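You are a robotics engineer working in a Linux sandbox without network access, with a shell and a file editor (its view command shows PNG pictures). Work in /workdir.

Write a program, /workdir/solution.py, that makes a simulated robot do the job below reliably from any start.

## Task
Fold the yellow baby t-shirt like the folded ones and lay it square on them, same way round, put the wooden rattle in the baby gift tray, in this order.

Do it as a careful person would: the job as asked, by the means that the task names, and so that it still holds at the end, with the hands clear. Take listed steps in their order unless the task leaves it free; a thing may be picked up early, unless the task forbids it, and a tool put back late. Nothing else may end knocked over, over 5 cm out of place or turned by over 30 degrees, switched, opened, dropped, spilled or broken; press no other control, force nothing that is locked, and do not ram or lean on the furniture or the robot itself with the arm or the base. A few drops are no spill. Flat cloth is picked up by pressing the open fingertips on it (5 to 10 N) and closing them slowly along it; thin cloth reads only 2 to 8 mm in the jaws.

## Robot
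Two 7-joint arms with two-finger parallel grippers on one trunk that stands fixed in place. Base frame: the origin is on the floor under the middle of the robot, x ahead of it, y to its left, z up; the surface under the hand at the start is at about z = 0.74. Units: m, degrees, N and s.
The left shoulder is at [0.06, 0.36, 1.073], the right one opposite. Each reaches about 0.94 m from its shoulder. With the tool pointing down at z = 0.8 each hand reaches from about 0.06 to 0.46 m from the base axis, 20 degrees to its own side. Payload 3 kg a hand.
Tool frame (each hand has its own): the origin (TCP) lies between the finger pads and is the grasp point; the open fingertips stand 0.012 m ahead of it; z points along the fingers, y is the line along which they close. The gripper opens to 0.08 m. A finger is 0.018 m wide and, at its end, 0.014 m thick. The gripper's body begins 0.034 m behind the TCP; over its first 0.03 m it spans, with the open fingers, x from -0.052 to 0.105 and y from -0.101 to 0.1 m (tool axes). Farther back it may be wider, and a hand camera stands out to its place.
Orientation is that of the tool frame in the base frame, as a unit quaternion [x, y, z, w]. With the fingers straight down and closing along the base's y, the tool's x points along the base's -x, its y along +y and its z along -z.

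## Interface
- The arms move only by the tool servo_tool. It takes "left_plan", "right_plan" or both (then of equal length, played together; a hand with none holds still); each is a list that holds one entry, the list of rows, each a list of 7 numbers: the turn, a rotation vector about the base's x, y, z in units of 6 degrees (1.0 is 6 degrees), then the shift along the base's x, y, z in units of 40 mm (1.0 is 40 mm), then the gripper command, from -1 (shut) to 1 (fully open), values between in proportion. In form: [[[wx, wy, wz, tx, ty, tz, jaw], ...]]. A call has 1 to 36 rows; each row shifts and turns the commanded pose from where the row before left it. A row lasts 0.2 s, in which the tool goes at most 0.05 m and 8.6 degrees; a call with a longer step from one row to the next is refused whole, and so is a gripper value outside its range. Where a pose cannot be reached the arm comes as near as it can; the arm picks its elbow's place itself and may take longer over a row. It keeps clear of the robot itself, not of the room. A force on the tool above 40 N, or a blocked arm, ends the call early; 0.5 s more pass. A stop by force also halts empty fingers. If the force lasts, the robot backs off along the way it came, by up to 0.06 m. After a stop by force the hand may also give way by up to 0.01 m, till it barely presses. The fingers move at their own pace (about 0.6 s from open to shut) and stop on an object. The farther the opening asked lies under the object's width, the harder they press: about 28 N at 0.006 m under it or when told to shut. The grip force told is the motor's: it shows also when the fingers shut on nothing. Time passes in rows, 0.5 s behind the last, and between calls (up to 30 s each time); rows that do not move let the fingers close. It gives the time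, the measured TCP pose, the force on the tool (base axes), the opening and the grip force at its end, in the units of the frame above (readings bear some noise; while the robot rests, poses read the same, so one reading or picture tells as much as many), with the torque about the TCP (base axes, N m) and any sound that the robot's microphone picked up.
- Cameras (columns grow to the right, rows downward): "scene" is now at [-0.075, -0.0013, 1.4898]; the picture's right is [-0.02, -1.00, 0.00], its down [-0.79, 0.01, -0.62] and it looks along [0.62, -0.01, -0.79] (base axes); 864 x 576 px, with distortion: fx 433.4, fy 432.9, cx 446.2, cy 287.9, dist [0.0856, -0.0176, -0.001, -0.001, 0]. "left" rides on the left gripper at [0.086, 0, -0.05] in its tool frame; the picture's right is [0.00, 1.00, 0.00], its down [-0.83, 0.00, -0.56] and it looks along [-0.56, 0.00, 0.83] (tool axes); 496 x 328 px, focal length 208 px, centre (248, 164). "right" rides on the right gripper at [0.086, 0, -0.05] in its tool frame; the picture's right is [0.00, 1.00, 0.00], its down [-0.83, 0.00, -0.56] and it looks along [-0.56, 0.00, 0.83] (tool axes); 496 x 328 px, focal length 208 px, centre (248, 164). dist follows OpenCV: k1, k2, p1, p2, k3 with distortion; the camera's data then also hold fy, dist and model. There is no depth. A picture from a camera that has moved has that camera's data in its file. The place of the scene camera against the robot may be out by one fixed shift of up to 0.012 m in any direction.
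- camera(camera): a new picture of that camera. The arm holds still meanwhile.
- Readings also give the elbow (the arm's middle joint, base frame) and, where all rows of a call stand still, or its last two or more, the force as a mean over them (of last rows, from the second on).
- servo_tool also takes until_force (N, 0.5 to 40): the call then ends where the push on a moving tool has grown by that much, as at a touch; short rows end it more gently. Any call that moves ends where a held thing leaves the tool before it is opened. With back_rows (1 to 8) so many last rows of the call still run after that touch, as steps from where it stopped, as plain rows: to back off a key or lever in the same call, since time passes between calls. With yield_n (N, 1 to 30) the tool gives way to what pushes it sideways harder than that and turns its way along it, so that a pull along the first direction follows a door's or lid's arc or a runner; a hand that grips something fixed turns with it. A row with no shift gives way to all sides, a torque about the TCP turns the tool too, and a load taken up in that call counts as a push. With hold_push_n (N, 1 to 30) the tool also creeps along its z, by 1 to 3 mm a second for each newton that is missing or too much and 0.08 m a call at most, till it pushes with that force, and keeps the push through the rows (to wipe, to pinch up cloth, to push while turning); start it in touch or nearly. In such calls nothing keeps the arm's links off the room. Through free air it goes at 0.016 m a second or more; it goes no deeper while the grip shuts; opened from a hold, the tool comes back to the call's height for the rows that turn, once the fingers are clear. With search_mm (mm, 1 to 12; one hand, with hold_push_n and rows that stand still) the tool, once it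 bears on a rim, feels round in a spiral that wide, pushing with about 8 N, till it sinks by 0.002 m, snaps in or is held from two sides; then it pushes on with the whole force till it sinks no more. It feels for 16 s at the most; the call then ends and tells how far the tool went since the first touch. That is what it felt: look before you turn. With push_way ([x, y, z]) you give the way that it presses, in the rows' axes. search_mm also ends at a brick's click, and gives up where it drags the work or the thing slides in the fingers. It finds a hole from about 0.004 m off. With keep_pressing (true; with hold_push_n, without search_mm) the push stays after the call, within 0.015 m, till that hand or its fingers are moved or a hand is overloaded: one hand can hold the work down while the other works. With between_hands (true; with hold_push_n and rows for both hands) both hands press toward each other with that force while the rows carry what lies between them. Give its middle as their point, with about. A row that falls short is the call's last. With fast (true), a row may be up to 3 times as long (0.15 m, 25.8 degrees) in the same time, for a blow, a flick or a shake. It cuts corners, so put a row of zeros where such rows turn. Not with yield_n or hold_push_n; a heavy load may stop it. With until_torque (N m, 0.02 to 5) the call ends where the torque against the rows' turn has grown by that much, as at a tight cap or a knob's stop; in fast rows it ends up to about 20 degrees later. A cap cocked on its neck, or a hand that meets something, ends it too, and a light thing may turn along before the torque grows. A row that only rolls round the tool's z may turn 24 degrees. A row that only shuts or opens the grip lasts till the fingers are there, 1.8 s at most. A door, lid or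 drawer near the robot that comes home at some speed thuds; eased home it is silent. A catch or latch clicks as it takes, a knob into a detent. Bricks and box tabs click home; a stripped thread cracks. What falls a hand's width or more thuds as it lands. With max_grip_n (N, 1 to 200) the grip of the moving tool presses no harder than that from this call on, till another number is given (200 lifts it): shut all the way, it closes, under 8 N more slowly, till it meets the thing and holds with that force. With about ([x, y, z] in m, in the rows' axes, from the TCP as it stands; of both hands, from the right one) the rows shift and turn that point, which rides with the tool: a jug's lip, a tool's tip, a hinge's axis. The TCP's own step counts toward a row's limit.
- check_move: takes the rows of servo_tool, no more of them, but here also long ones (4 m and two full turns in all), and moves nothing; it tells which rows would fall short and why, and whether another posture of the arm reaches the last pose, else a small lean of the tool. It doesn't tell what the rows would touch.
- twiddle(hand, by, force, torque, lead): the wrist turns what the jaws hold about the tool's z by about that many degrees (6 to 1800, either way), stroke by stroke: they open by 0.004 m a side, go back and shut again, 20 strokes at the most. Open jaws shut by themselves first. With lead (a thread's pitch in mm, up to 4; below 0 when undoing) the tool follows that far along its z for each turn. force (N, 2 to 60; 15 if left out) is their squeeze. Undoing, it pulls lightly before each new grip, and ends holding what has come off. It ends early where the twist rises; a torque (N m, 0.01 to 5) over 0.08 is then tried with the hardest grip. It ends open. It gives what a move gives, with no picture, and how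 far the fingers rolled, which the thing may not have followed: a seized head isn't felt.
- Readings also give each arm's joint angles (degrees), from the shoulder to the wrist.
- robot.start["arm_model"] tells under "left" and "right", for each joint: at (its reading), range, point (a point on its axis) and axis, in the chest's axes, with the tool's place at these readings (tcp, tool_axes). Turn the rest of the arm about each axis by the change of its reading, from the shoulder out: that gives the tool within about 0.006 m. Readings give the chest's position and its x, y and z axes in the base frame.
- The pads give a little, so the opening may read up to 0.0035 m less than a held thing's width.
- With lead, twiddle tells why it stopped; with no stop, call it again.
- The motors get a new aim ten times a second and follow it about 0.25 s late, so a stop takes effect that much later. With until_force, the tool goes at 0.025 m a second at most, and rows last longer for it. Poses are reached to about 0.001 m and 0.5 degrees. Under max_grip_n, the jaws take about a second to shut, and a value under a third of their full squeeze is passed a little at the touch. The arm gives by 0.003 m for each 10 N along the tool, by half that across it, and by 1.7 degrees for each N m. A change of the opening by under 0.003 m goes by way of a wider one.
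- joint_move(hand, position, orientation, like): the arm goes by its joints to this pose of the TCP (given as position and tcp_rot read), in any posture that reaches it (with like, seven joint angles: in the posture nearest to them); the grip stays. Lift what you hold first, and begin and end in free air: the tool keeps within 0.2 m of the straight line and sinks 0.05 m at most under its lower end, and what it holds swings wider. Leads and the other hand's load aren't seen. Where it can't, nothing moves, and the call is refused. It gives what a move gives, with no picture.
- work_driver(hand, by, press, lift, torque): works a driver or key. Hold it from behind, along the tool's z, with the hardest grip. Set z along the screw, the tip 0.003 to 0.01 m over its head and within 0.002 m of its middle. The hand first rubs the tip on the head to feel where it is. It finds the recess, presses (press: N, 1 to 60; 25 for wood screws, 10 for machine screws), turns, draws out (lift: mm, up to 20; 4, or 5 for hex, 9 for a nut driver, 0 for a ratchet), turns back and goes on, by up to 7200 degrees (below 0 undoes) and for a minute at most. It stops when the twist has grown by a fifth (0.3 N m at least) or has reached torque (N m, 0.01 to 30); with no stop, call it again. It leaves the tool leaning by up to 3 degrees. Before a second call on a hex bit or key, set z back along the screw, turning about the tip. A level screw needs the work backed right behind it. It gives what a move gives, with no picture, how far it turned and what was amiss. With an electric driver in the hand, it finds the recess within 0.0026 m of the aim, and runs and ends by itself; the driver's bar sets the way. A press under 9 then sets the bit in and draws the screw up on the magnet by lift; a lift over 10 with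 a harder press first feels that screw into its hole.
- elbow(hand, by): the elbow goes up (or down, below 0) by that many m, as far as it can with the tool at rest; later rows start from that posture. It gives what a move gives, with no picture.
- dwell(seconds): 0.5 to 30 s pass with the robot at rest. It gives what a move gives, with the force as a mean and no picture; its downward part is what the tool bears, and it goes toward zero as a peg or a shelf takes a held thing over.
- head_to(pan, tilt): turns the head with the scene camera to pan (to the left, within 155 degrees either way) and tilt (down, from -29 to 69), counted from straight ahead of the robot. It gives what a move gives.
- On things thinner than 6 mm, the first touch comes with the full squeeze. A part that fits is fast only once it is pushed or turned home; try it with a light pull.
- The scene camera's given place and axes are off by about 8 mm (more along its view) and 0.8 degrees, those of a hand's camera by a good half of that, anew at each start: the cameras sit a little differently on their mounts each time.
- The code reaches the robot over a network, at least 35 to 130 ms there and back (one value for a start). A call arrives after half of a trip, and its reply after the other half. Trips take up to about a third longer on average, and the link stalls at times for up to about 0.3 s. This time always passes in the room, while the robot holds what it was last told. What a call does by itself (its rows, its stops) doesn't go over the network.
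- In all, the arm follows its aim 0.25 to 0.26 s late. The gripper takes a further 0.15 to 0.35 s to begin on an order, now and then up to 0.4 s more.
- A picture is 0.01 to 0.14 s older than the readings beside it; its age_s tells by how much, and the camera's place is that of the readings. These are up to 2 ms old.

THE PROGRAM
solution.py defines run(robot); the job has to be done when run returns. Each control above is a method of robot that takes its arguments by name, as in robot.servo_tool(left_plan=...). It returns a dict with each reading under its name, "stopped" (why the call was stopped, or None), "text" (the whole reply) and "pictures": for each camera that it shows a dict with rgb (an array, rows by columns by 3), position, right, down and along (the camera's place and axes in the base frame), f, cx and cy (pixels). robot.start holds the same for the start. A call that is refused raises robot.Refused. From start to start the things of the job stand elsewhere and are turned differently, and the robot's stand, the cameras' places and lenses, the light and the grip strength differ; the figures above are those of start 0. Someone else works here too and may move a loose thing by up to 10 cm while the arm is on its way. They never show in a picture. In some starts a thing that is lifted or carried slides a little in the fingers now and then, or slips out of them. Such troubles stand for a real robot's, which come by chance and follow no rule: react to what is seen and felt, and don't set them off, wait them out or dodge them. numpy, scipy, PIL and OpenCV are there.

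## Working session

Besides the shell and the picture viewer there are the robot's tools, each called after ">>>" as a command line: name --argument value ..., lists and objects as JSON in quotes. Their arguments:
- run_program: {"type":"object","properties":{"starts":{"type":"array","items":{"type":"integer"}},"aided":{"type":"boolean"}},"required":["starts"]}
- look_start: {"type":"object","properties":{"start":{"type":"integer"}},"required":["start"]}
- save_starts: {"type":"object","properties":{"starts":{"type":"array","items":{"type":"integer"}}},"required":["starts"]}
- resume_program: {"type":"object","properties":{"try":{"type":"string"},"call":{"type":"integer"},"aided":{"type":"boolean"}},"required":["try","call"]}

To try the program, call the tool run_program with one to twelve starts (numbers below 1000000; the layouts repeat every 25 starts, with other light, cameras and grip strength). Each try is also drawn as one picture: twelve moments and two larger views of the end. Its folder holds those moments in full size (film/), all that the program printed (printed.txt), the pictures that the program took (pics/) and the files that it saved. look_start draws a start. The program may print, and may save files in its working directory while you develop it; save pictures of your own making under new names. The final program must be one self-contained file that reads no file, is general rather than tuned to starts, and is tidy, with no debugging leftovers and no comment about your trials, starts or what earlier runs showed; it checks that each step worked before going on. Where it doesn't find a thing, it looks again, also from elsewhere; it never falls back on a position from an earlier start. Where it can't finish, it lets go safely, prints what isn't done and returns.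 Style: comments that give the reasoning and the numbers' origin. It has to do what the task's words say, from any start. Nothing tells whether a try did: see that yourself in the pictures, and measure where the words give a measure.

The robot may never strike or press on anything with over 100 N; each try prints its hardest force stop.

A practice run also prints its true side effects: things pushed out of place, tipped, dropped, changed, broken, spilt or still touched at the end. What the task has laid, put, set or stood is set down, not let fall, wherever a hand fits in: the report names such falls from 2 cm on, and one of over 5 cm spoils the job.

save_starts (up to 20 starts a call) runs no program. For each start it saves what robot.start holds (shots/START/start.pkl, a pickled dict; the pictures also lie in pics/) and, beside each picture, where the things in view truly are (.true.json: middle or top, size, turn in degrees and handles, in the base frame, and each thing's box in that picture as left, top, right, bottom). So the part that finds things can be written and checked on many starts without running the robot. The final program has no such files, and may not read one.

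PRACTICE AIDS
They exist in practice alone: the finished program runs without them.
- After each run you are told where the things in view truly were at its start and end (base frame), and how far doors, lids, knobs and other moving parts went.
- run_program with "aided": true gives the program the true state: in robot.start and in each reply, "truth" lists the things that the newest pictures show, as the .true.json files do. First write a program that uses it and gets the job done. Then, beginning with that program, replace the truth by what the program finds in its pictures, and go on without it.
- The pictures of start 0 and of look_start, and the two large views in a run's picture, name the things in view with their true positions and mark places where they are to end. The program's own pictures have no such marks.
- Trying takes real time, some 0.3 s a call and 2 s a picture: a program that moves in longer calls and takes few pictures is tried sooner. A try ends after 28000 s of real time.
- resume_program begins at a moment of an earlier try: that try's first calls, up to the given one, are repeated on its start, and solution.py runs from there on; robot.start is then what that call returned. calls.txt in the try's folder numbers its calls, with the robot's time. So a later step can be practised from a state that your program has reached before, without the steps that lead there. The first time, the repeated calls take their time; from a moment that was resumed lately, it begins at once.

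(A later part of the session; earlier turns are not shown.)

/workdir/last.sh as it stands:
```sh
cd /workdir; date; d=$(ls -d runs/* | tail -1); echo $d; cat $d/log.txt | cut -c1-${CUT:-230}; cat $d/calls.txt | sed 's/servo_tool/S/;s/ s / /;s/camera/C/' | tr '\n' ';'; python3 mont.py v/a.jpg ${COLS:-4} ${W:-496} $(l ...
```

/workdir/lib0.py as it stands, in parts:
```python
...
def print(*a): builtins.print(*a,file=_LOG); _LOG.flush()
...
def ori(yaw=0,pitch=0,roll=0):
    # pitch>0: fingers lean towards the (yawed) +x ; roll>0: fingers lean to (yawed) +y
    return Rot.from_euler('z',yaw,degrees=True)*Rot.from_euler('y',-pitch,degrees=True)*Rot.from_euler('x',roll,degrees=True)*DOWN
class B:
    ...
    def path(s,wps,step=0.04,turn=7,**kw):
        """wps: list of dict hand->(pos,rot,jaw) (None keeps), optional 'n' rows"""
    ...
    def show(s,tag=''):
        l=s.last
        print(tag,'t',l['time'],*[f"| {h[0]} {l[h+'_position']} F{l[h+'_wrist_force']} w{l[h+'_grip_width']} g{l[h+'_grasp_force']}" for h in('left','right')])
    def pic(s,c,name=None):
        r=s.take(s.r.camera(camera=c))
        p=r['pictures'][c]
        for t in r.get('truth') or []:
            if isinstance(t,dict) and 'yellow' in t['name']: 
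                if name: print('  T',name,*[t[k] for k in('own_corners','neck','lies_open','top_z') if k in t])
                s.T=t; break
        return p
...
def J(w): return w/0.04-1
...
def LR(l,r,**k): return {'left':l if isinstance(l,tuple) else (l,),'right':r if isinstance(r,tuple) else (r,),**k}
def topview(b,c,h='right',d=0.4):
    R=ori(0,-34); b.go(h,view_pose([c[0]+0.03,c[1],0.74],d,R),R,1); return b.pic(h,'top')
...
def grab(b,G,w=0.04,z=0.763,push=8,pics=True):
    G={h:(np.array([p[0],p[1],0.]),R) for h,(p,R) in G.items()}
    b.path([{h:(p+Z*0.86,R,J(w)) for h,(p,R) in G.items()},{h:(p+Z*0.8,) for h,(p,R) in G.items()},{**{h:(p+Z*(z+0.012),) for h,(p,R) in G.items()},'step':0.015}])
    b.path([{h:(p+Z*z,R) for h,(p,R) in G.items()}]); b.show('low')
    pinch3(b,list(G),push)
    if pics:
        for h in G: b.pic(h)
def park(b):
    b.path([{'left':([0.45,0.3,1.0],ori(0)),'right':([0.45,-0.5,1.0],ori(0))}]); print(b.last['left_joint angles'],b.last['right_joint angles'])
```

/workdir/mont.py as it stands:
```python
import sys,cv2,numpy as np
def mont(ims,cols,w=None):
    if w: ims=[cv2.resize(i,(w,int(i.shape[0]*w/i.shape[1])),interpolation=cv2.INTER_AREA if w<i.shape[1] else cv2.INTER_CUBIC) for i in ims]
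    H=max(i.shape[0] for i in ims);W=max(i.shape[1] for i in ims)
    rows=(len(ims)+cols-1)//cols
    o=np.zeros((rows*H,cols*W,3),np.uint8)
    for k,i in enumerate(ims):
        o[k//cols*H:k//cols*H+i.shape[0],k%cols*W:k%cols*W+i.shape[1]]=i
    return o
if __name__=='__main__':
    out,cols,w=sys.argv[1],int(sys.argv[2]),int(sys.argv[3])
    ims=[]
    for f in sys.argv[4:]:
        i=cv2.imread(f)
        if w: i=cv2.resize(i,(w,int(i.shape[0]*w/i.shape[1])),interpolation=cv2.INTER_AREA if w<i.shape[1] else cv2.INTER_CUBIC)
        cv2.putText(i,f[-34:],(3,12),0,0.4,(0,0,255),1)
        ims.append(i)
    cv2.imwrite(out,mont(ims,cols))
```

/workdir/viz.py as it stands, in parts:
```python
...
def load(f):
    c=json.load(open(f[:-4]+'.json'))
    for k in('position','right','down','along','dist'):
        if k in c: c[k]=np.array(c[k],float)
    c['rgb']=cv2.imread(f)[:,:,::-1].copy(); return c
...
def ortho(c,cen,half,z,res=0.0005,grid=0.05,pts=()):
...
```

View /workdir/v/a.jpg

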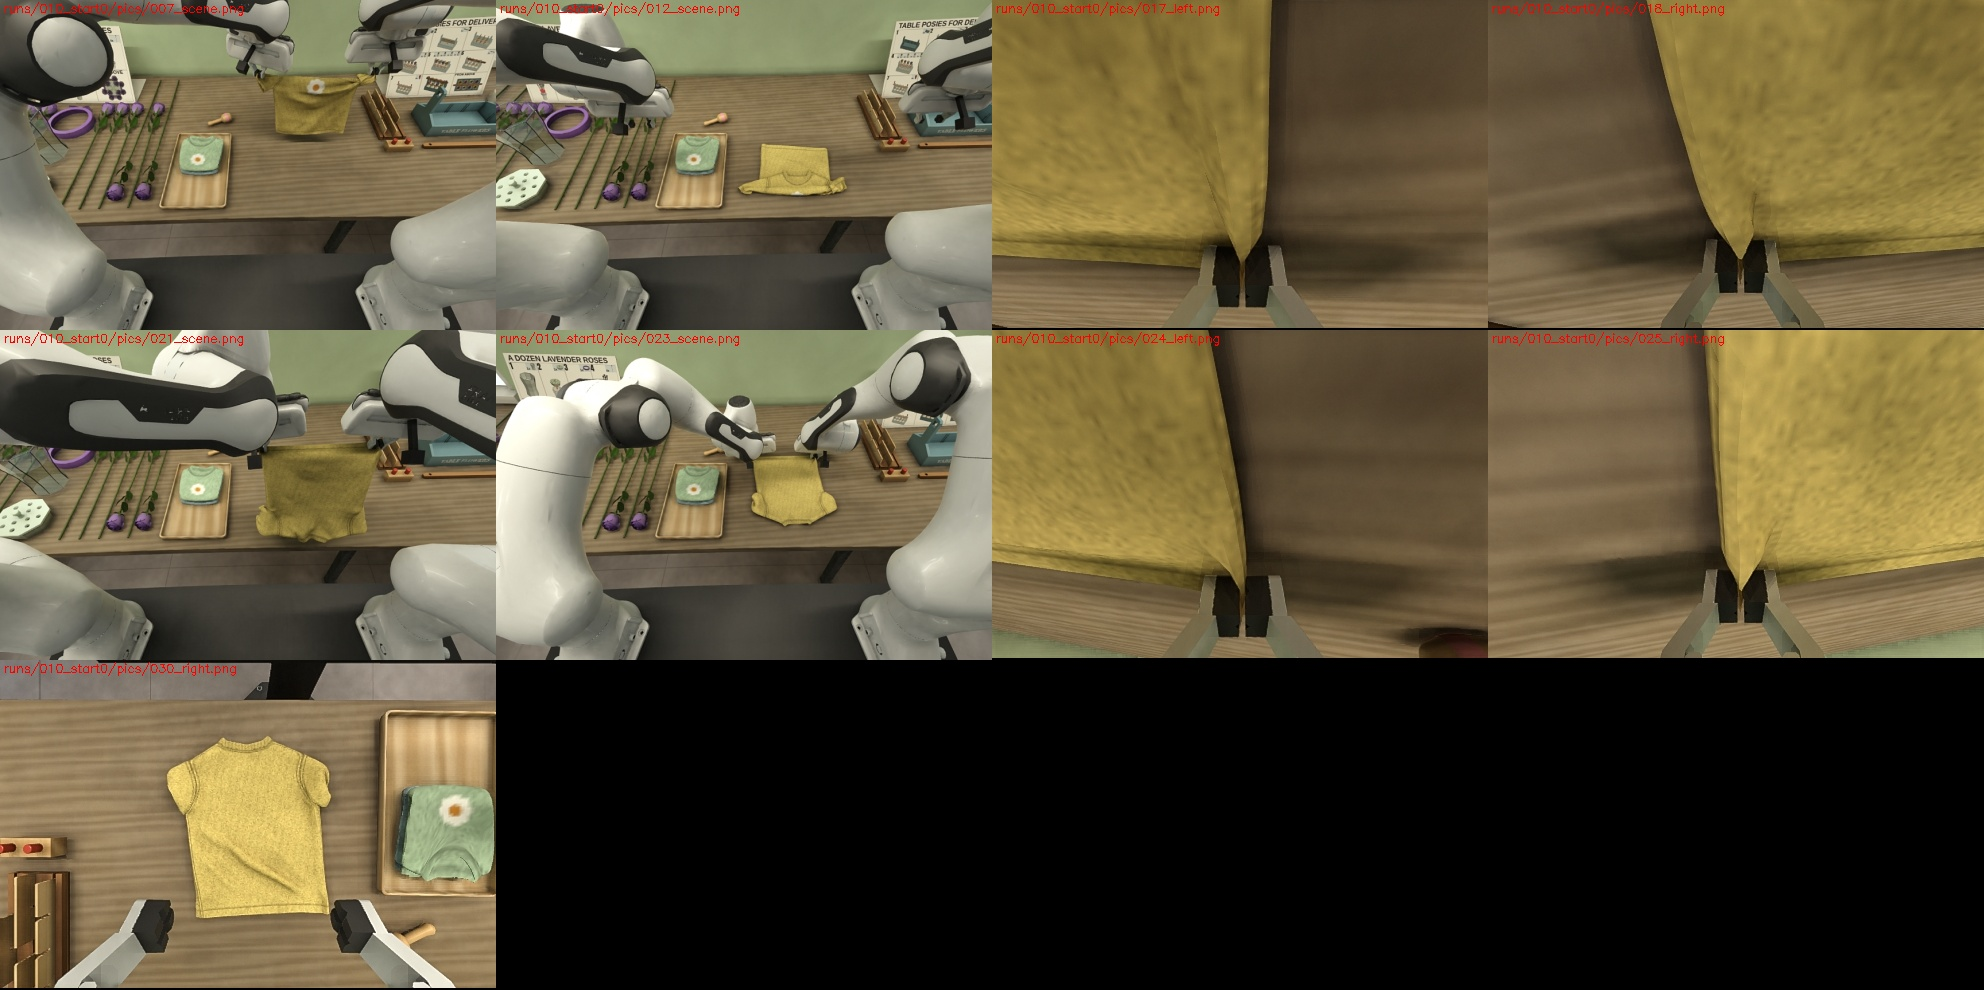

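```bash
cd /workdir; cat > e9.py <<'E'
def run(robot):
    b=B(robot)
    t0=time.time()
    b.pic('scene','e')
    c=np.array(b.T['own_corners'])[:2,:2]; L,R=c
    v=(L-R)/np.linalg.norm(L-R); u=np.array([v[1],-v[0]]); a=np.degrees(np.arctan2(u[1],u[0]))
    b.path([LR(([0.45,0.1,0.9],ori(-90)),([0.45,-0.36,0.9],ori(90)))])
    grab(b,{'left':(L-v*0.008+u*0.011,ori(a+180,0,4)),'right':(R+v*0.008+u*0.011,ori(a+180,0,-4))})
    W=lambda x,z,yaw,st=0.03,p=0,h=0.125,yc=-0.145:LR(([x,yc+h,z],Rot.from_euler('x',-8,degrees=True)*ori(-yaw,p)),([x,yc-h,z],Rot.from_euler('x',8,degrees=True)*ori(yaw,p)),step=st)
    b.path([W(0.45,0.8,175,0.02,yc=-0.2),W(0.55,1.0,120),W(0.5,1.12,90),W(0.35,1.12,90)]); b.show('lift');b.pic('scene','a')
    b.path([W(0.34,1.08,80),W(0.38,1.02,70),W(0.62,0.80,10),W(0.68,0.765,0,0.02,8,0.12)]); b.show('laid'); b.pic('scene','d');b.pic('left');b.pic('right')
    b.path([LR((None,None,J(0.03)),(None,None,J(0.03))),W(0.68,0.87,0)]); park(b)
    topview(b,[0.5,-0.15])
    print(time.time()-t0)
E
cat lib0.py e9.py > solution.py
```

```text
(no output)
```

>>> resume_program --try "runs/007_start0" --call 17 --aided true

```text
start 0: the program ran to its end; ended at 60 s after 17 calls; force stops 0; side effects: none; picture: runs/011_start0/film.png
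truly, at the start (base frame, m): yellow baby t-shirt middle [0.489, -0.143, 0.761], its own corners (two of the hem, then the upper outer ends) [[0.415, -0.211, 0.742], [0.467, -0.204, 0.761], [0.567, -0.237, 0.743], [0.467, -0.045, 0.741]], the middle of its top edge [0.569, -0.186, 0.748], 26% lying open; wooden rattle middle [0.734, 0.141, 0.76], turned -70.0 degrees; tray top [0.482, 0.197, 0.745], turned -91.0 degrees; folded baby t-shirt middle [0.537, 0.195, 0.775], turned -90.0 degrees; long lavender rose middle [0.696, 0.368, 0.754], turned 180.0 degrees; folded baby t-shirt middle [0.537, 0.194, 0.755], turned -91.0 degrees; short lavender rose middle [0.574, 0.412, 0.754], turned 0.0 degrees; long lavender rose middle [0.696, 0.457, 0.754], turned 180.0 degrees; baby gift tray middle [0.482, 0.197, 0.751], turned -91.0 degrees; handle peg middle [0.565, -0.531, 0.771], turned -90.0 degrees; short lavender rose middle [0.574, 0.502, 0.754], turned 0.0 degrees; peg block middle [0.565, -0.555, 0.757], turned -90.0 degrees; handle peg middle [0.565, -0.579, 0.771], turned -90.0 degrees; short divider middle [0.675, -0.555, 0.768], turned 0.0 degrees; long divider middle [0.75, -0.519, 0.768], turned 0.0 degrees; short lavender rose middle [0.575, 0.562, 0.754], turned 0.0 degrees
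truly, at the end (base frame, m): yellow baby t-shirt middle [0.523, -0.148, 0.745], its own corners (two of the hem, then the upper outer ends) [[0.699, -0.028, 0.746], [0.7, -0.258, 0.75], [0.447, -0.269, 0.741], [0.427, 0.028, 0.749]], the middle of its top edge [0.365, -0.158, 0.742], 89% lying open; wooden rattle middle [0.734, 0.141, 0.76], turned -70.0 degrees; tray top [0.482, 0.197, 0.745], turned -91.0 degrees; folded baby t-shirt middle [0.537, 0.195, 0.775], turned -90.0 degrees; long lavender rose middle [0.696, 0.368, 0.754], turned 180.0 degrees; baby gift tray middle [0.482, 0.197, 0.751], turned -91.0 degrees; folded baby t-shirt middle [0.537, 0.194, 0.755], turned -91.0 degrees; long lavender rose middle [0.696, 0.457, 0.754], turned 180.0 degrees; short lavender rose middle [0.574, 0.412, 0.754], turned 0.0 degrees; short lavender rose middle [0.574, 0.502, 0.754], turned 0.0 degrees; short lavender rose middle [0.575, 0.562, 0.754], turned 0.0 degrees
```

```bash
bash /workdir/last.sh 3
```

```text
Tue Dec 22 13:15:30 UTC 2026
runs/011_start0
  T e [[0.417, -0.077, 0.742], [0.439, -0.338, 0.751], [0.653, -0.382, 0.745], [0.675, -0.02, 0.741]] [0.585, -0.208, 0.741] 0.69 0.772
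low t 39.2 | l [0.4283, -0.0841, 0.7635] F[0.5, 0.5, 0.7] w0.0396 g0.0 | r [0.4486, -0.3284, 0.7625] F[-0.3, -0.4, 0.0] w0.04 g0.1
pinched t 41.8 | l [0.4292, -0.085, 0.7552] F[-0.6, -1.1, 7.1] w0.0022 g28.2 | r [0.4491, -0.3276, 0.755] F[0.6, 0.4, 8.1] w0.0022 g27.7
lift t 47.1 | l [0.3503, -0.0193, 1.1169] F[0.7, -3.5, 0.2] w0.0023 g28.1 | r [0.3494, -0.2684, 1.1162] F[-0.6, 3.3, -0.4] w0.0022 g27.9
  T a [[0.349, -0.035, 1.104], [0.349, -0.256, 1.109], [0.387, -0.268, 0.842], [0.334, 0.004, 0.847]] [0.319, -0.159, 0.798] 0.15 1.116
laid t 51.8 | l [0.6781, -0.0261, 0.7674] F[-0.8, -0.4, 0.9] w0.0022 g27.9 | r [0.6797, -0.2667, 0.7662] F[-0.5, 0.8, -0.1] w0.0025 g27.5
  T d [[0.696, -0.028, 0.755], [0.694, -0.265, 0.76], [0.446, -0.269, 0.741], [0.428, 0.028, 0.749]] [0.364, -0.158, 0.742] 0.88 0.766
[-12.7, -22.0, 21.4, 151.7, 10.8, 48.9, 0.4] [-39.0, -19.3, 19.4, 149.9, 8.7, 48.3, -26.3]
  T top [[0.699, -0.028, 0.746], [0.7, -0.258, 0.75], [0.447, -0.269, 0.741], [0.427, 0.028, 0.749]] [0.365, -0.158, 0.742] 0.89 0.766
84.14080619812012
1 6.4 S;2 7.2 S;3 11.8 S;4 11.9 C;5 12.0 C;6 15.9 S;7 16.0 C;8 18.0 S;9 18.1 C;10 19.7 S;11 19.8 C;12 23.7 S;13 23.8 C;14 27.9 S;15 28.0 C;16 30.6 S;17 30.7 C;18 30.8 C;19 34.2 S;20 38.4 S;21 39.2 S;22 41.8 S;23 41.9 C;24 42.0 C;25 47.1 S;26 47.1 C;27 51.8 S;28 51.9 C;29 52.0 C;30 52.1 C;31 54.1 S;32 56.9 S;33 60.2 S;34 60.4 C;
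```

View /workdir/v/a.jpg

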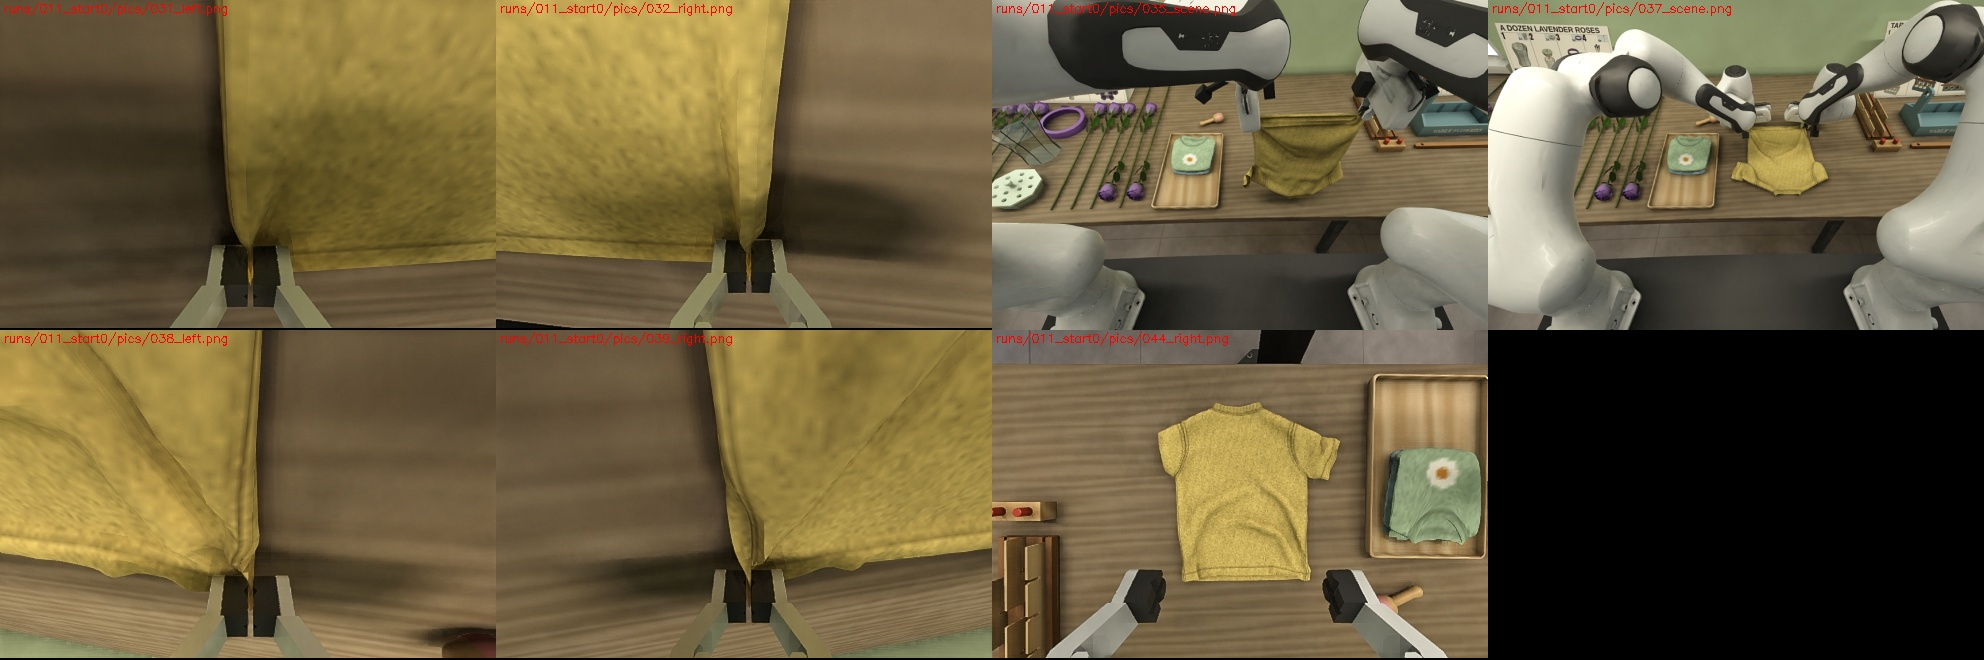

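```bash
cd /workdir; python3 -c "
from viz import *
ims=[ortho(load(f),(0.54,-0.15),(0.2,0.22),0.745,0.0005,0.05) for f in ('runs/010_start0/pics/030_right.png','runs/011_start0/pics/044_right.png')]
cv2.imwrite('v/a.jpg',mont(ims,2))
"
```

```text
(no output)
```

View /workdir/v/a.jpg

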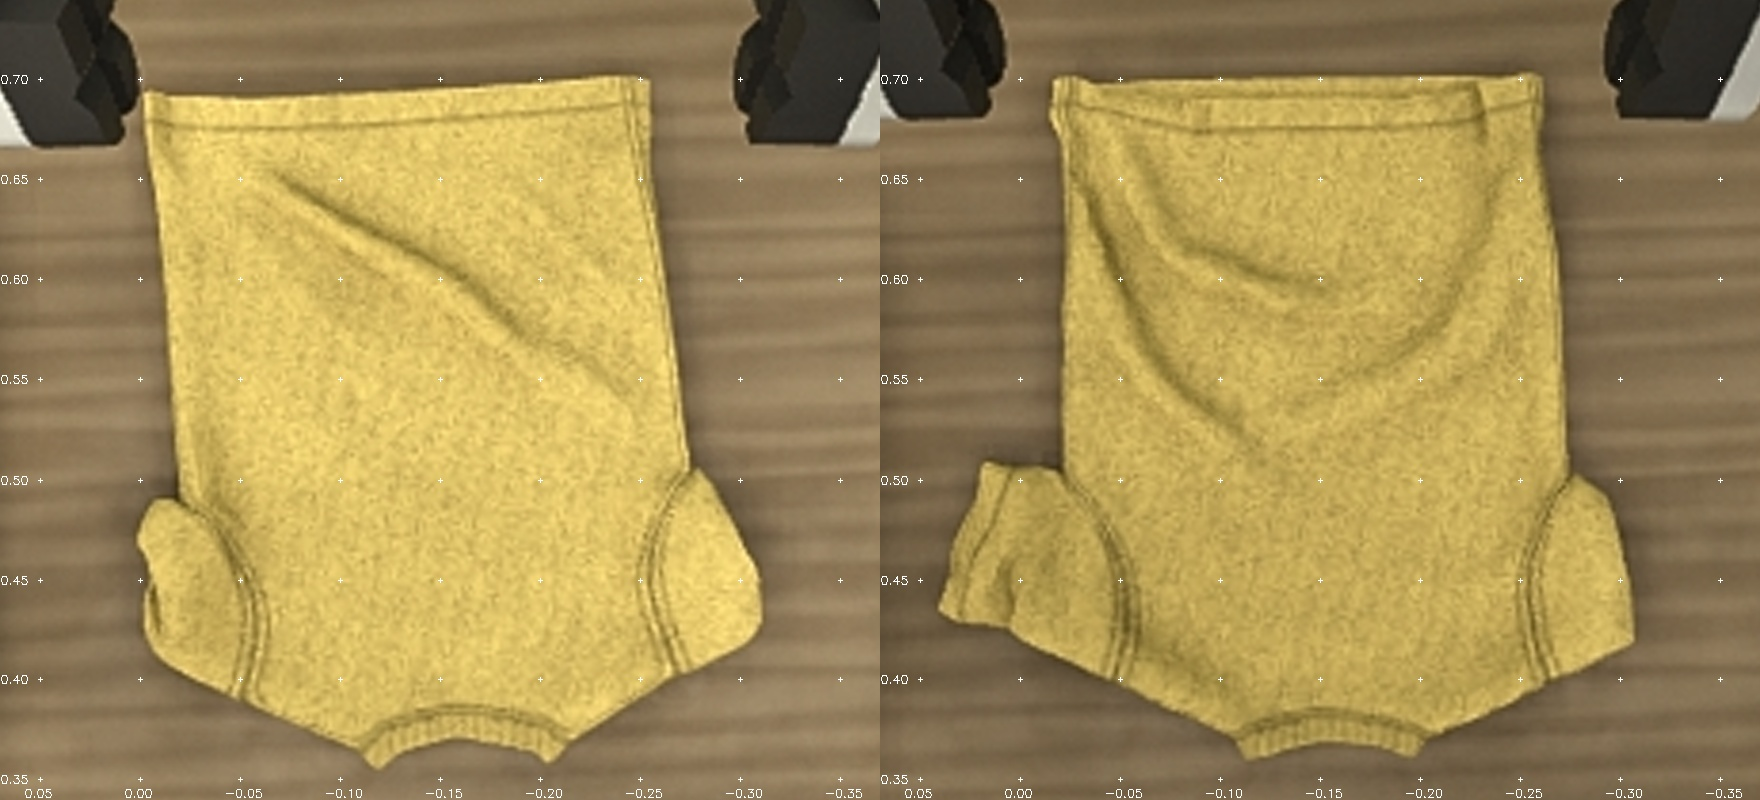

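```bash
cd /workdir; cat >> lib0.py <<'E'
def fold(b,h,p0,p1,a,roll,pitch=0,zr=0.768,hk=0.8):
    p0=np.array([*p0,0.]);p1=np.array([*p1,0.])
    grab(b,{h:(p0,ori(a,pitch))},pics=False)
    r=np.linalg.norm(p1-p0)/2; w=[]
    for t in np.linspace(0,1,9)[1:]:
        w.append({h:(p0+(p1-p0)*(1-np.cos(np.pi*t))/2+Z*(0.757+(zr-0.757)*t+hk*r*np.sin(np.pi*t)),ori(a,pitch,roll*t)),'step':0.02})
    b.path(w); b.show('folded')
    d=(p1-p0)/2/r
    b.path([{h:(None,None,J(0.02))},{h:(p1+d*0.015+Z*(zr+0.012),),'n':2},{h:(p1+d*0.02+Z*0.87,ori(a))}])
E
cat > e10.py <<'E'
def run(robot):
    b=B(robot)
    t0=time.time()
    o=np.array([0.357,-0.161]); a=5.4; u=np.array([np.cos(np.radians(a)),np.sin(np.radians(a))]); v=np.array([-u[1],u[0]])
    P=lambda s,t:o+u*s+v*t
    park(b)
    vf=0.076
    fold(b,'left',P(0.095,0.14),P(0.095,2*vf-0.14),a,15)
    b.pic('left','1')
    fold(b,'left',P(0.325,0.118),P(0.325,2*vf-0.118),a,15)
    park(b)
    topview(b,[0.5,-0.15])
    fold(b,'right',P(0.325,-0.118),P(0.325,-2*vf+0.118),a,-15)
    topview(b,[0.5,-0.15])
    fold(b,'right',P(0.075,-0.145),P(0.075,-2*vf+0.145),a,-15)
    topview(b,[0.5,-0.15])
    print(time.time()-t0)
E
cat > top.py <<'E'
import sys
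from viz import *
d=sorted(glob.glob('runs/*'))[-1] if sys.argv[1]=='-' else glob.glob('runs/'+sys.argv[1]+'*')[0]
cen=(float(sys.argv[2]),float(sys.argv[3])); ims=[]
for f in sorted(glob.glob(d+'/pics/*.png'))[1:]:
    c=load(f)
    if c['along'][2]<-0.97: ims.append(ortho(c,cen,(0.2,0.2),0.748,0.0007,0.05))
cv2.imwrite('v/b.jpg',mont(ims,min(3,len(ims))))
E
cat lib0.py e10.py > solution.py
```

```text
(no output)
```

>>> resume_program --try "runs/010_start0" --call 24 --aided true

```text
start 0: the program ran to its end; ended at 114 s after 29 calls; force stops 0; side effects: none; picture: runs/012_start0/film.png
truly, at the start (base frame, m): yellow baby t-shirt middle [0.489, -0.143, 0.761], its own corners (two of the hem, then the upper outer ends) [[0.415, -0.211, 0.742], [0.467, -0.204, 0.761], [0.567, -0.237, 0.743], [0.467, -0.045, 0.741]], the middle of its top edge [0.569, -0.186, 0.748], 26% lying open; wooden rattle middle [0.734, 0.141, 0.76], turned -70.0 degrees; tray top [0.482, 0.197, 0.745], turned -91.0 degrees; folded baby t-shirt middle [0.537, 0.195, 0.775], turned -90.0 degrees; long lavender rose middle [0.696, 0.368, 0.754], turned 180.0 degrees; folded baby t-shirt middle [0.537, 0.194, 0.755], turned -91.0 degrees; short lavender rose middle [0.574, 0.412, 0.754], turned 0.0 degrees; long lavender rose middle [0.696, 0.457, 0.754], turned 180.0 degrees; baby gift tray middle [0.482, 0.197, 0.751], turned -91.0 degrees; handle peg middle [0.565, -0.531, 0.771], turned -90.0 degrees; short lavender rose middle [0.574, 0.502, 0.754], turned 0.0 degrees; peg block middle [0.565, -0.555, 0.757], turned -90.0 degrees; handle peg middle [0.565, -0.579, 0.771], turned -90.0 degrees; short divider middle [0.675, -0.555, 0.768], turned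 0.0 degrees; long divider middle [0.75, -0.519, 0.768], turned 0.0 degrees; short lavender rose middle [0.575, 0.562, 0.754], turned 0.0 degrees
truly, at the end (base frame, m): yellow baby t-shirt middle [0.525, -0.148, 0.748], its own corners (two of the hem, then the upper outer ends) [[0.659, -0.007, 0.744], [0.705, -0.193, 0.753], [0.444, -0.194, 0.773], [0.458, -0.111, 0.768]], the middle of its top edge [0.37, -0.168, 0.742], 54% lying open; wooden rattle middle [0.734, 0.141, 0.76], turned -70.0 degrees; tray top [0.482, 0.197, 0.745], turned -91.0 degrees; folded baby t-shirt middle [0.537, 0.195, 0.775], turned -90.0 degrees; long lavender rose middle [0.696, 0.368, 0.754], turned 180.0 degrees; baby gift tray middle [0.482, 0.197, 0.751], turned -91.0 degrees; folded baby t-shirt middle [0.537, 0.194, 0.755], turned -91.0 degrees; long lavender rose middle [0.696, 0.457, 0.754], turned 180.0 degrees; short lavender rose middle [0.574, 0.412, 0.754], turned 0.0 degrees; short lavender rose middle [0.574, 0.502, 0.754], turned 0.0 degrees; short lavender rose middle [0.575, 0.562, 0.754], turned 0.0 degrees
```

```bash
bash /workdir/last.sh 2; cd /workdir; python3 top.py - 0.54 -0.15
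```

```text
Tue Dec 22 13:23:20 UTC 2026
runs/012_start0
[-2.1, -21.4, 10.5, 152.3, 4.9, 48.9, 4.3] [-16.1, -17.7, -2.9, 148.3, -1.4, 49.4, -18.1]
low t 55.9 | l [0.4385, -0.0115, 0.7634] F[0.5, 0.4, 0.7] w0.0402 g0.0 | r [0.4538, -0.4959, 1.0051] F[-0.7, 0.3, -0.2] w0.0801 g0.1
pinched t 58.3 | l [0.4391, -0.0124, 0.7574] F[-1.0, 0.4, 9.3] w0.0045 g28.2 | r [0.4537, -0.4959, 1.0052] F[0.6, 0.0, 0.3] w0.0801 g0.1
folded t 62.1 | l [0.451, -0.1393, 0.7639] F[0.2, 0.1, 0.8] w0.0045 g27.7 | r [0.4539, -0.4961, 1.0051] F[0.3, -0.2, 0.4] w0.0801 g0.0
  T 1 [[0.658, -0.009, 0.745], [0.696, -0.246, 0.747], [0.456, -0.272, 0.741], [0.463, -0.12, 0.769]] [0.365, -0.155, 0.742] 0.69 0.777
low t 72.8 | l [0.6702, -0.0124, 0.7622] F[-0.2, 0.1, 0.7] w0.0407 g0.1 | r [0.4538, -0.4958, 1.0052] F[-0.4, -0.6, 1.0] w0.0801 g0.0
pinched t 75.2 | l [0.6712, -0.0126, 0.7549] F[-0.5, 0.7, 8.2] w0.002 g28.1 | r [0.4537, -0.4959, 1.0052] F[-0.4, 1.0, 0.2] w0.0801 g0.0
  TXT left hand out of reach, approached as far as the arm can: row 8 (row 8: the arm is stretched; short by 0.008 m and 1.0 degrees)
folded t 77.5 | l [0.6761, -0.0944, 0.7713] F[0.1, 0.1, 0.1] w0.002 g27.9 | r [0.4538, -0.4959, 1.0051] F[-0.1, 0.5, -0.1] w0.0801 g0.2
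  TXT left hand out of reach, approached as far as the arm can: row 2 (row 2: the arm is stretched; short by 0.009 m and 0.0 degrees)
[0.6, -21.5, 8.4, 152.7, 4.2, 48.5, 5.9] [-16.3, -17.4, -3.6, 148.8, -1.2, 48.8, -19.0]
  T top [[0.654, 0.001, 0.747], [0.703, -0.234, 0.748], [0.458, -0.271, 0.741], [0.467, -0.117, 0.77]] [0.366, -0.156, 0.742] 0.7 0.776
low t 90.6 | l [0.4495, 0.2993, 0.9999] F[0.7, -0.5, -0.4] w0.0198 g0.0 | r [0.692, -0.2475, 0.7635] F[0.4, 0.0, 1.1] w0.0397 g0.1
pinched t 93.2 | l [0.4495, 0.2993, 1.0] F[0.4, 0.9, 0.2] w0.0198 g0.0 | r [0.6929, -0.2476, 0.7556] F[-1.4, -0.5, 7.6] w0.0019 g27.9
folded t 95.6 | l [0.4496, 0.2994, 0.9999] F[-0.2, 1.0, -0.5] w0.0198 g0.1 | r [0.6841, -0.1648, 0.7645] F[-0.8, 0.0, 0.3] w0.0019 g28.4
  T top [[0.662, -0.008, 0.743], [0.692, -0.168, 0.755], [0.463, -0.267, 0.741], [0.469, -0.118, 0.77]] [0.368, -0.157, 0.742] 0.63 0.776
low t 103.5 | l [0.4496, 0.2992, 0.9999] F[0.2, 0.0, 0.6] w0.0198 g0.0 | r [0.4437, -0.2991, 0.7627] F[-0.1, -0.6, 0.4] w0.04 g0.1
pinched t 105.8 | l [0.4495, 0.2993, 0.9999] F[0.5, 0.2, -0.2] w0.0198 g0.0 | r [0.4444, -0.2989, 0.7565] F[-2.3, -0.4, 8.5] w0.0029 g28.3
folded t 109.7 | l [0.4496, 0.2992, 0.9999] F[0.6, 0.2, 0.0] w0.0198 g0.1 | r [0.4312, -0.1621, 0.766] F[1.0, -0.6, 0.8] w0.0029 g28.2
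  T top [[0.659, -0.007, 0.744], [0.705, -0.193, 0.753], [0.444, -0.194, 0.773], [0.458, -0.111, 0.768]] [0.37, -0.168, 0.742] 0.54 0.783
161.8296401500702
1 3.6 S;2 4.4 S;3 8.4 S;4 13.9 S;5 14.1 C;6 18.3 S;7 20.5 S;8 22.8 S;9 22.9 C;10 26.5 S;11 27.3 S;12 29.9 S;13 30.0 C;14 30.1 C;15 35.1 S;16 35.2 C;17 39.8 S;18 39.9 C;19 40.0 C;20 40.1 C;21 42.6 S;22 45.4 S;23 48.0 S;24 48.1 C;25 51.4 S;26 55.1 S;27 55.9 S;28 58.3 S;29 62.1 S;30 68.8 S;31 68.9 C;32 71.9 S;33 72.8 S;34 75.2 S;35 77.5 S;36 78.9 S;37 82.8 S;38 86.2 S;39 86.3 C;40 89.8 S;41 90.6 S;42 93.2 S;43 95.6 S;44 97.7 S;45 99.5 S;46 99.6 C;47 102.7 S;48 103.5 S;49 105.8 S;50 109.7 S;51 111.9 S;52 113.8 S;53 113.9 C;
```

View /workdir/v/b.jpg

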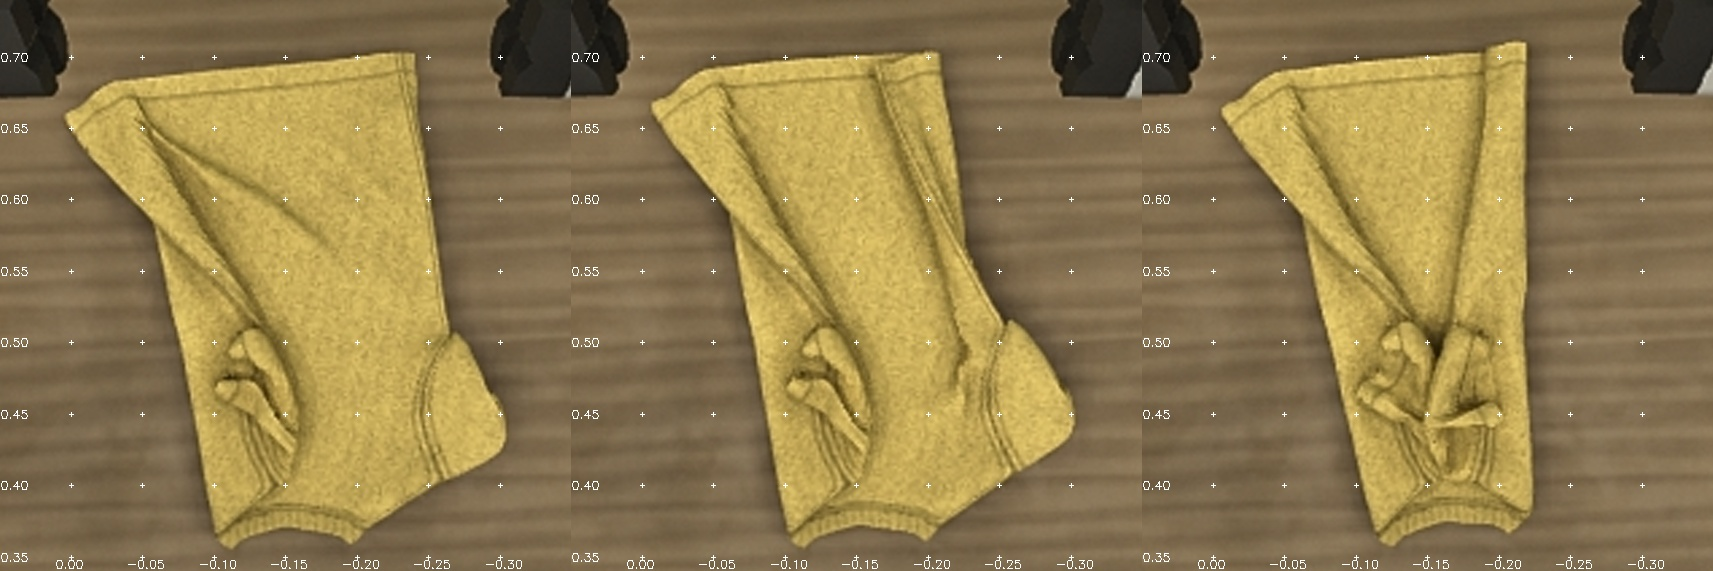

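```bash
cd /workdir; cat > e11.py <<'E'
def run(robot):
    b=B(robot)
    t0=time.time()
    o=np.array([0.357,-0.161]); a=5.4; u=np.array([np.cos(np.radians(a)),np.sin(np.radians(a))]); v=np.array([-u[1],u[0]])
    P=lambda s,t,z=0:np.array([*(o+u*s+v*t),z])
    RL=ori(a-90-28); RR=ori(a+90+15)
    b.path([LR(([0.45,0.15,0.92],ori(-60)),([0.45,-0.33,0.95],ori(60)))])
    grab(b,{'left':(P(0.048,0.108),RL),'right':(P(0.08,-0.12),RR)},w=0.03,push=6)
    b.path([LR(P(0.055,0.108,0.83),P(0.08,-0.11,0.83),step=0.02)]); b.pic('left','up');b.pic('right');b.pic('scene')
    b.path([LR(P(0.055,0.09,0.79),P(0.08,-0.085,0.79),step=0.02),LR(P(0.05,0.09,0.77),P(0.08,-0.08,0.77),step=0.02),LR(P(0.048,0.108,0.765),P(0.08,-0.12,0.765),step=0.02)]); b.pic('left','dn');b.pic('right')
    b.path([LR((None,None,J(0.03)),(None,None,J(0.03))),LR(P(0.048,0.108,0.86),P(0.08,-0.12,0.86))]); park(b)
    topview(b,[0.5,-0.15])
    print(time.time()-t0)
E
cat lib0.py e11.py > solution.py; sed -i 's#cat $d/calls.txt |#tail -n ${NC:-12} $d/calls.txt |#' last.sh
```

```text
(no output)
```

>>> resume_program --try "runs/010_start0" --call 24 --aided true

```text
start 0: the program ran to its end; ended at 70 s after 17 calls; force stops 0; side effects: none; picture: runs/013_start0/film.png
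truly, at the start (base frame, m): yellow baby t-shirt middle [0.489, -0.143, 0.761], its own corners (two of the hem, then the upper outer ends) [[0.415, -0.211, 0.742], [0.467, -0.204, 0.761], [0.567, -0.237, 0.743], [0.467, -0.045, 0.741]], the middle of its top edge [0.569, -0.186, 0.748], 26% lying open; wooden rattle middle [0.734, 0.141, 0.76], turned -70.0 degrees; tray top [0.482, 0.197, 0.745], turned -91.0 degrees; folded baby t-shirt middle [0.537, 0.195, 0.775], turned -90.0 degrees; long lavender rose middle [0.696, 0.368, 0.754], turned 180.0 degrees; folded baby t-shirt middle [0.537, 0.194, 0.755], turned -91.0 degrees; short lavender rose middle [0.574, 0.412, 0.754], turned 0.0 degrees; long lavender rose middle [0.696, 0.457, 0.754], turned 180.0 degrees; baby gift tray middle [0.482, 0.197, 0.751], turned -91.0 degrees; handle peg middle [0.565, -0.531, 0.771], turned -90.0 degrees; short lavender rose middle [0.574, 0.502, 0.754], turned 0.0 degrees; peg block middle [0.565, -0.555, 0.757], turned -90.0 degrees; handle peg middle [0.565, -0.579, 0.771], turned -90.0 degrees; short divider middle [0.675, -0.555, 0.768], turned 0.0 degrees; long divider middle [0.75, -0.519, 0.768], turned 0.0 degrees; short lavender rose middle [0.575, 0.562, 0.754], turned 0.0 degrees
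truly, at the end (base frame, m): yellow baby t-shirt middle [0.502, -0.149, 0.746], its own corners (two of the hem, then the upper outer ends) [[0.672, -0.017, 0.75], [0.673, -0.261, 0.747], [0.449, -0.271, 0.741], [0.405, 0.001, 0.741]], the middle of its top edge [0.356, -0.166, 0.744], 85% lying open; wooden rattle middle [0.734, 0.141, 0.76], turned -70.0 degrees; tray top [0.482, 0.197, 0.745], turned -91.0 degrees; folded baby t-shirt middle [0.537, 0.195, 0.775], turned -90.0 degrees; long lavender rose middle [0.696, 0.368, 0.754], turned 180.0 degrees; baby gift tray middle [0.482, 0.197, 0.751], turned -91.0 degrees; folded baby t-shirt middle [0.537, 0.194, 0.755], turned -91.0 degrees; long lavender rose middle [0.696, 0.457, 0.754], turned 180.0 degrees; short lavender rose middle [0.574, 0.412, 0.754], turned 0.0 degrees; short lavender rose middle [0.574, 0.502, 0.754], turned 0.0 degrees; short lavender rose middle [0.575, 0.562, 0.754], turned 0.0 degrees
```

```bash
bash /workdir/last.sh 2
```

```text
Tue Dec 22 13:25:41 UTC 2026
runs/013_start0
low t 54.5 | l [0.3962, -0.0497, 0.7632] F[-0.2, -0.4, 0.7] w0.0303 g0.0 | r [0.4481, -0.2728, 0.7627] F[-0.3, -0.5, 0.1] w0.0298 g0.0
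pinched t 57.3 | l [0.3965, -0.0496, 0.7565] F[-0.5, -0.5, 4.8] w0.0023 g27.9 | r [0.4483, -0.2722, 0.7582] F[0.7, 1.6, 5.7] w0.0048 g27.9
  T up [[0.672, -0.019, 0.751], [0.674, -0.26, 0.747], [0.444, -0.264, 0.804], [0.408, 0.002, 0.752]] [0.373, -0.16, 0.786] 0.79 0.829
  T dn [[0.672, -0.017, 0.75], [0.673, -0.261, 0.747], [0.446, -0.273, 0.741], [0.405, 0.0, 0.741]] [0.364, -0.164, 0.751] 0.82 0.77
[-2.2, -22.4, 10.9, 153.0, 5.7, 48.8, 4.0] [-26.6, -17.7, 6.9, 149.1, 2.8, 48.5, -21.7]
  T top [[0.672, -0.017, 0.75], [0.673, -0.261, 0.747], [0.449, -0.271, 0.741], [0.405, 0.001, 0.741]] [0.356, -0.166, 0.744] 0.85 0.771
56.25057339668274
30 57.5 C;31 58.9 S;32 59.0 C;33 59.1 C;34 59.2 C;35 61.4 S;36 61.5 C;37 61.6 C;38 63.4 S;39 67.5 S;40 70.1 S;41 70.2 C;
```

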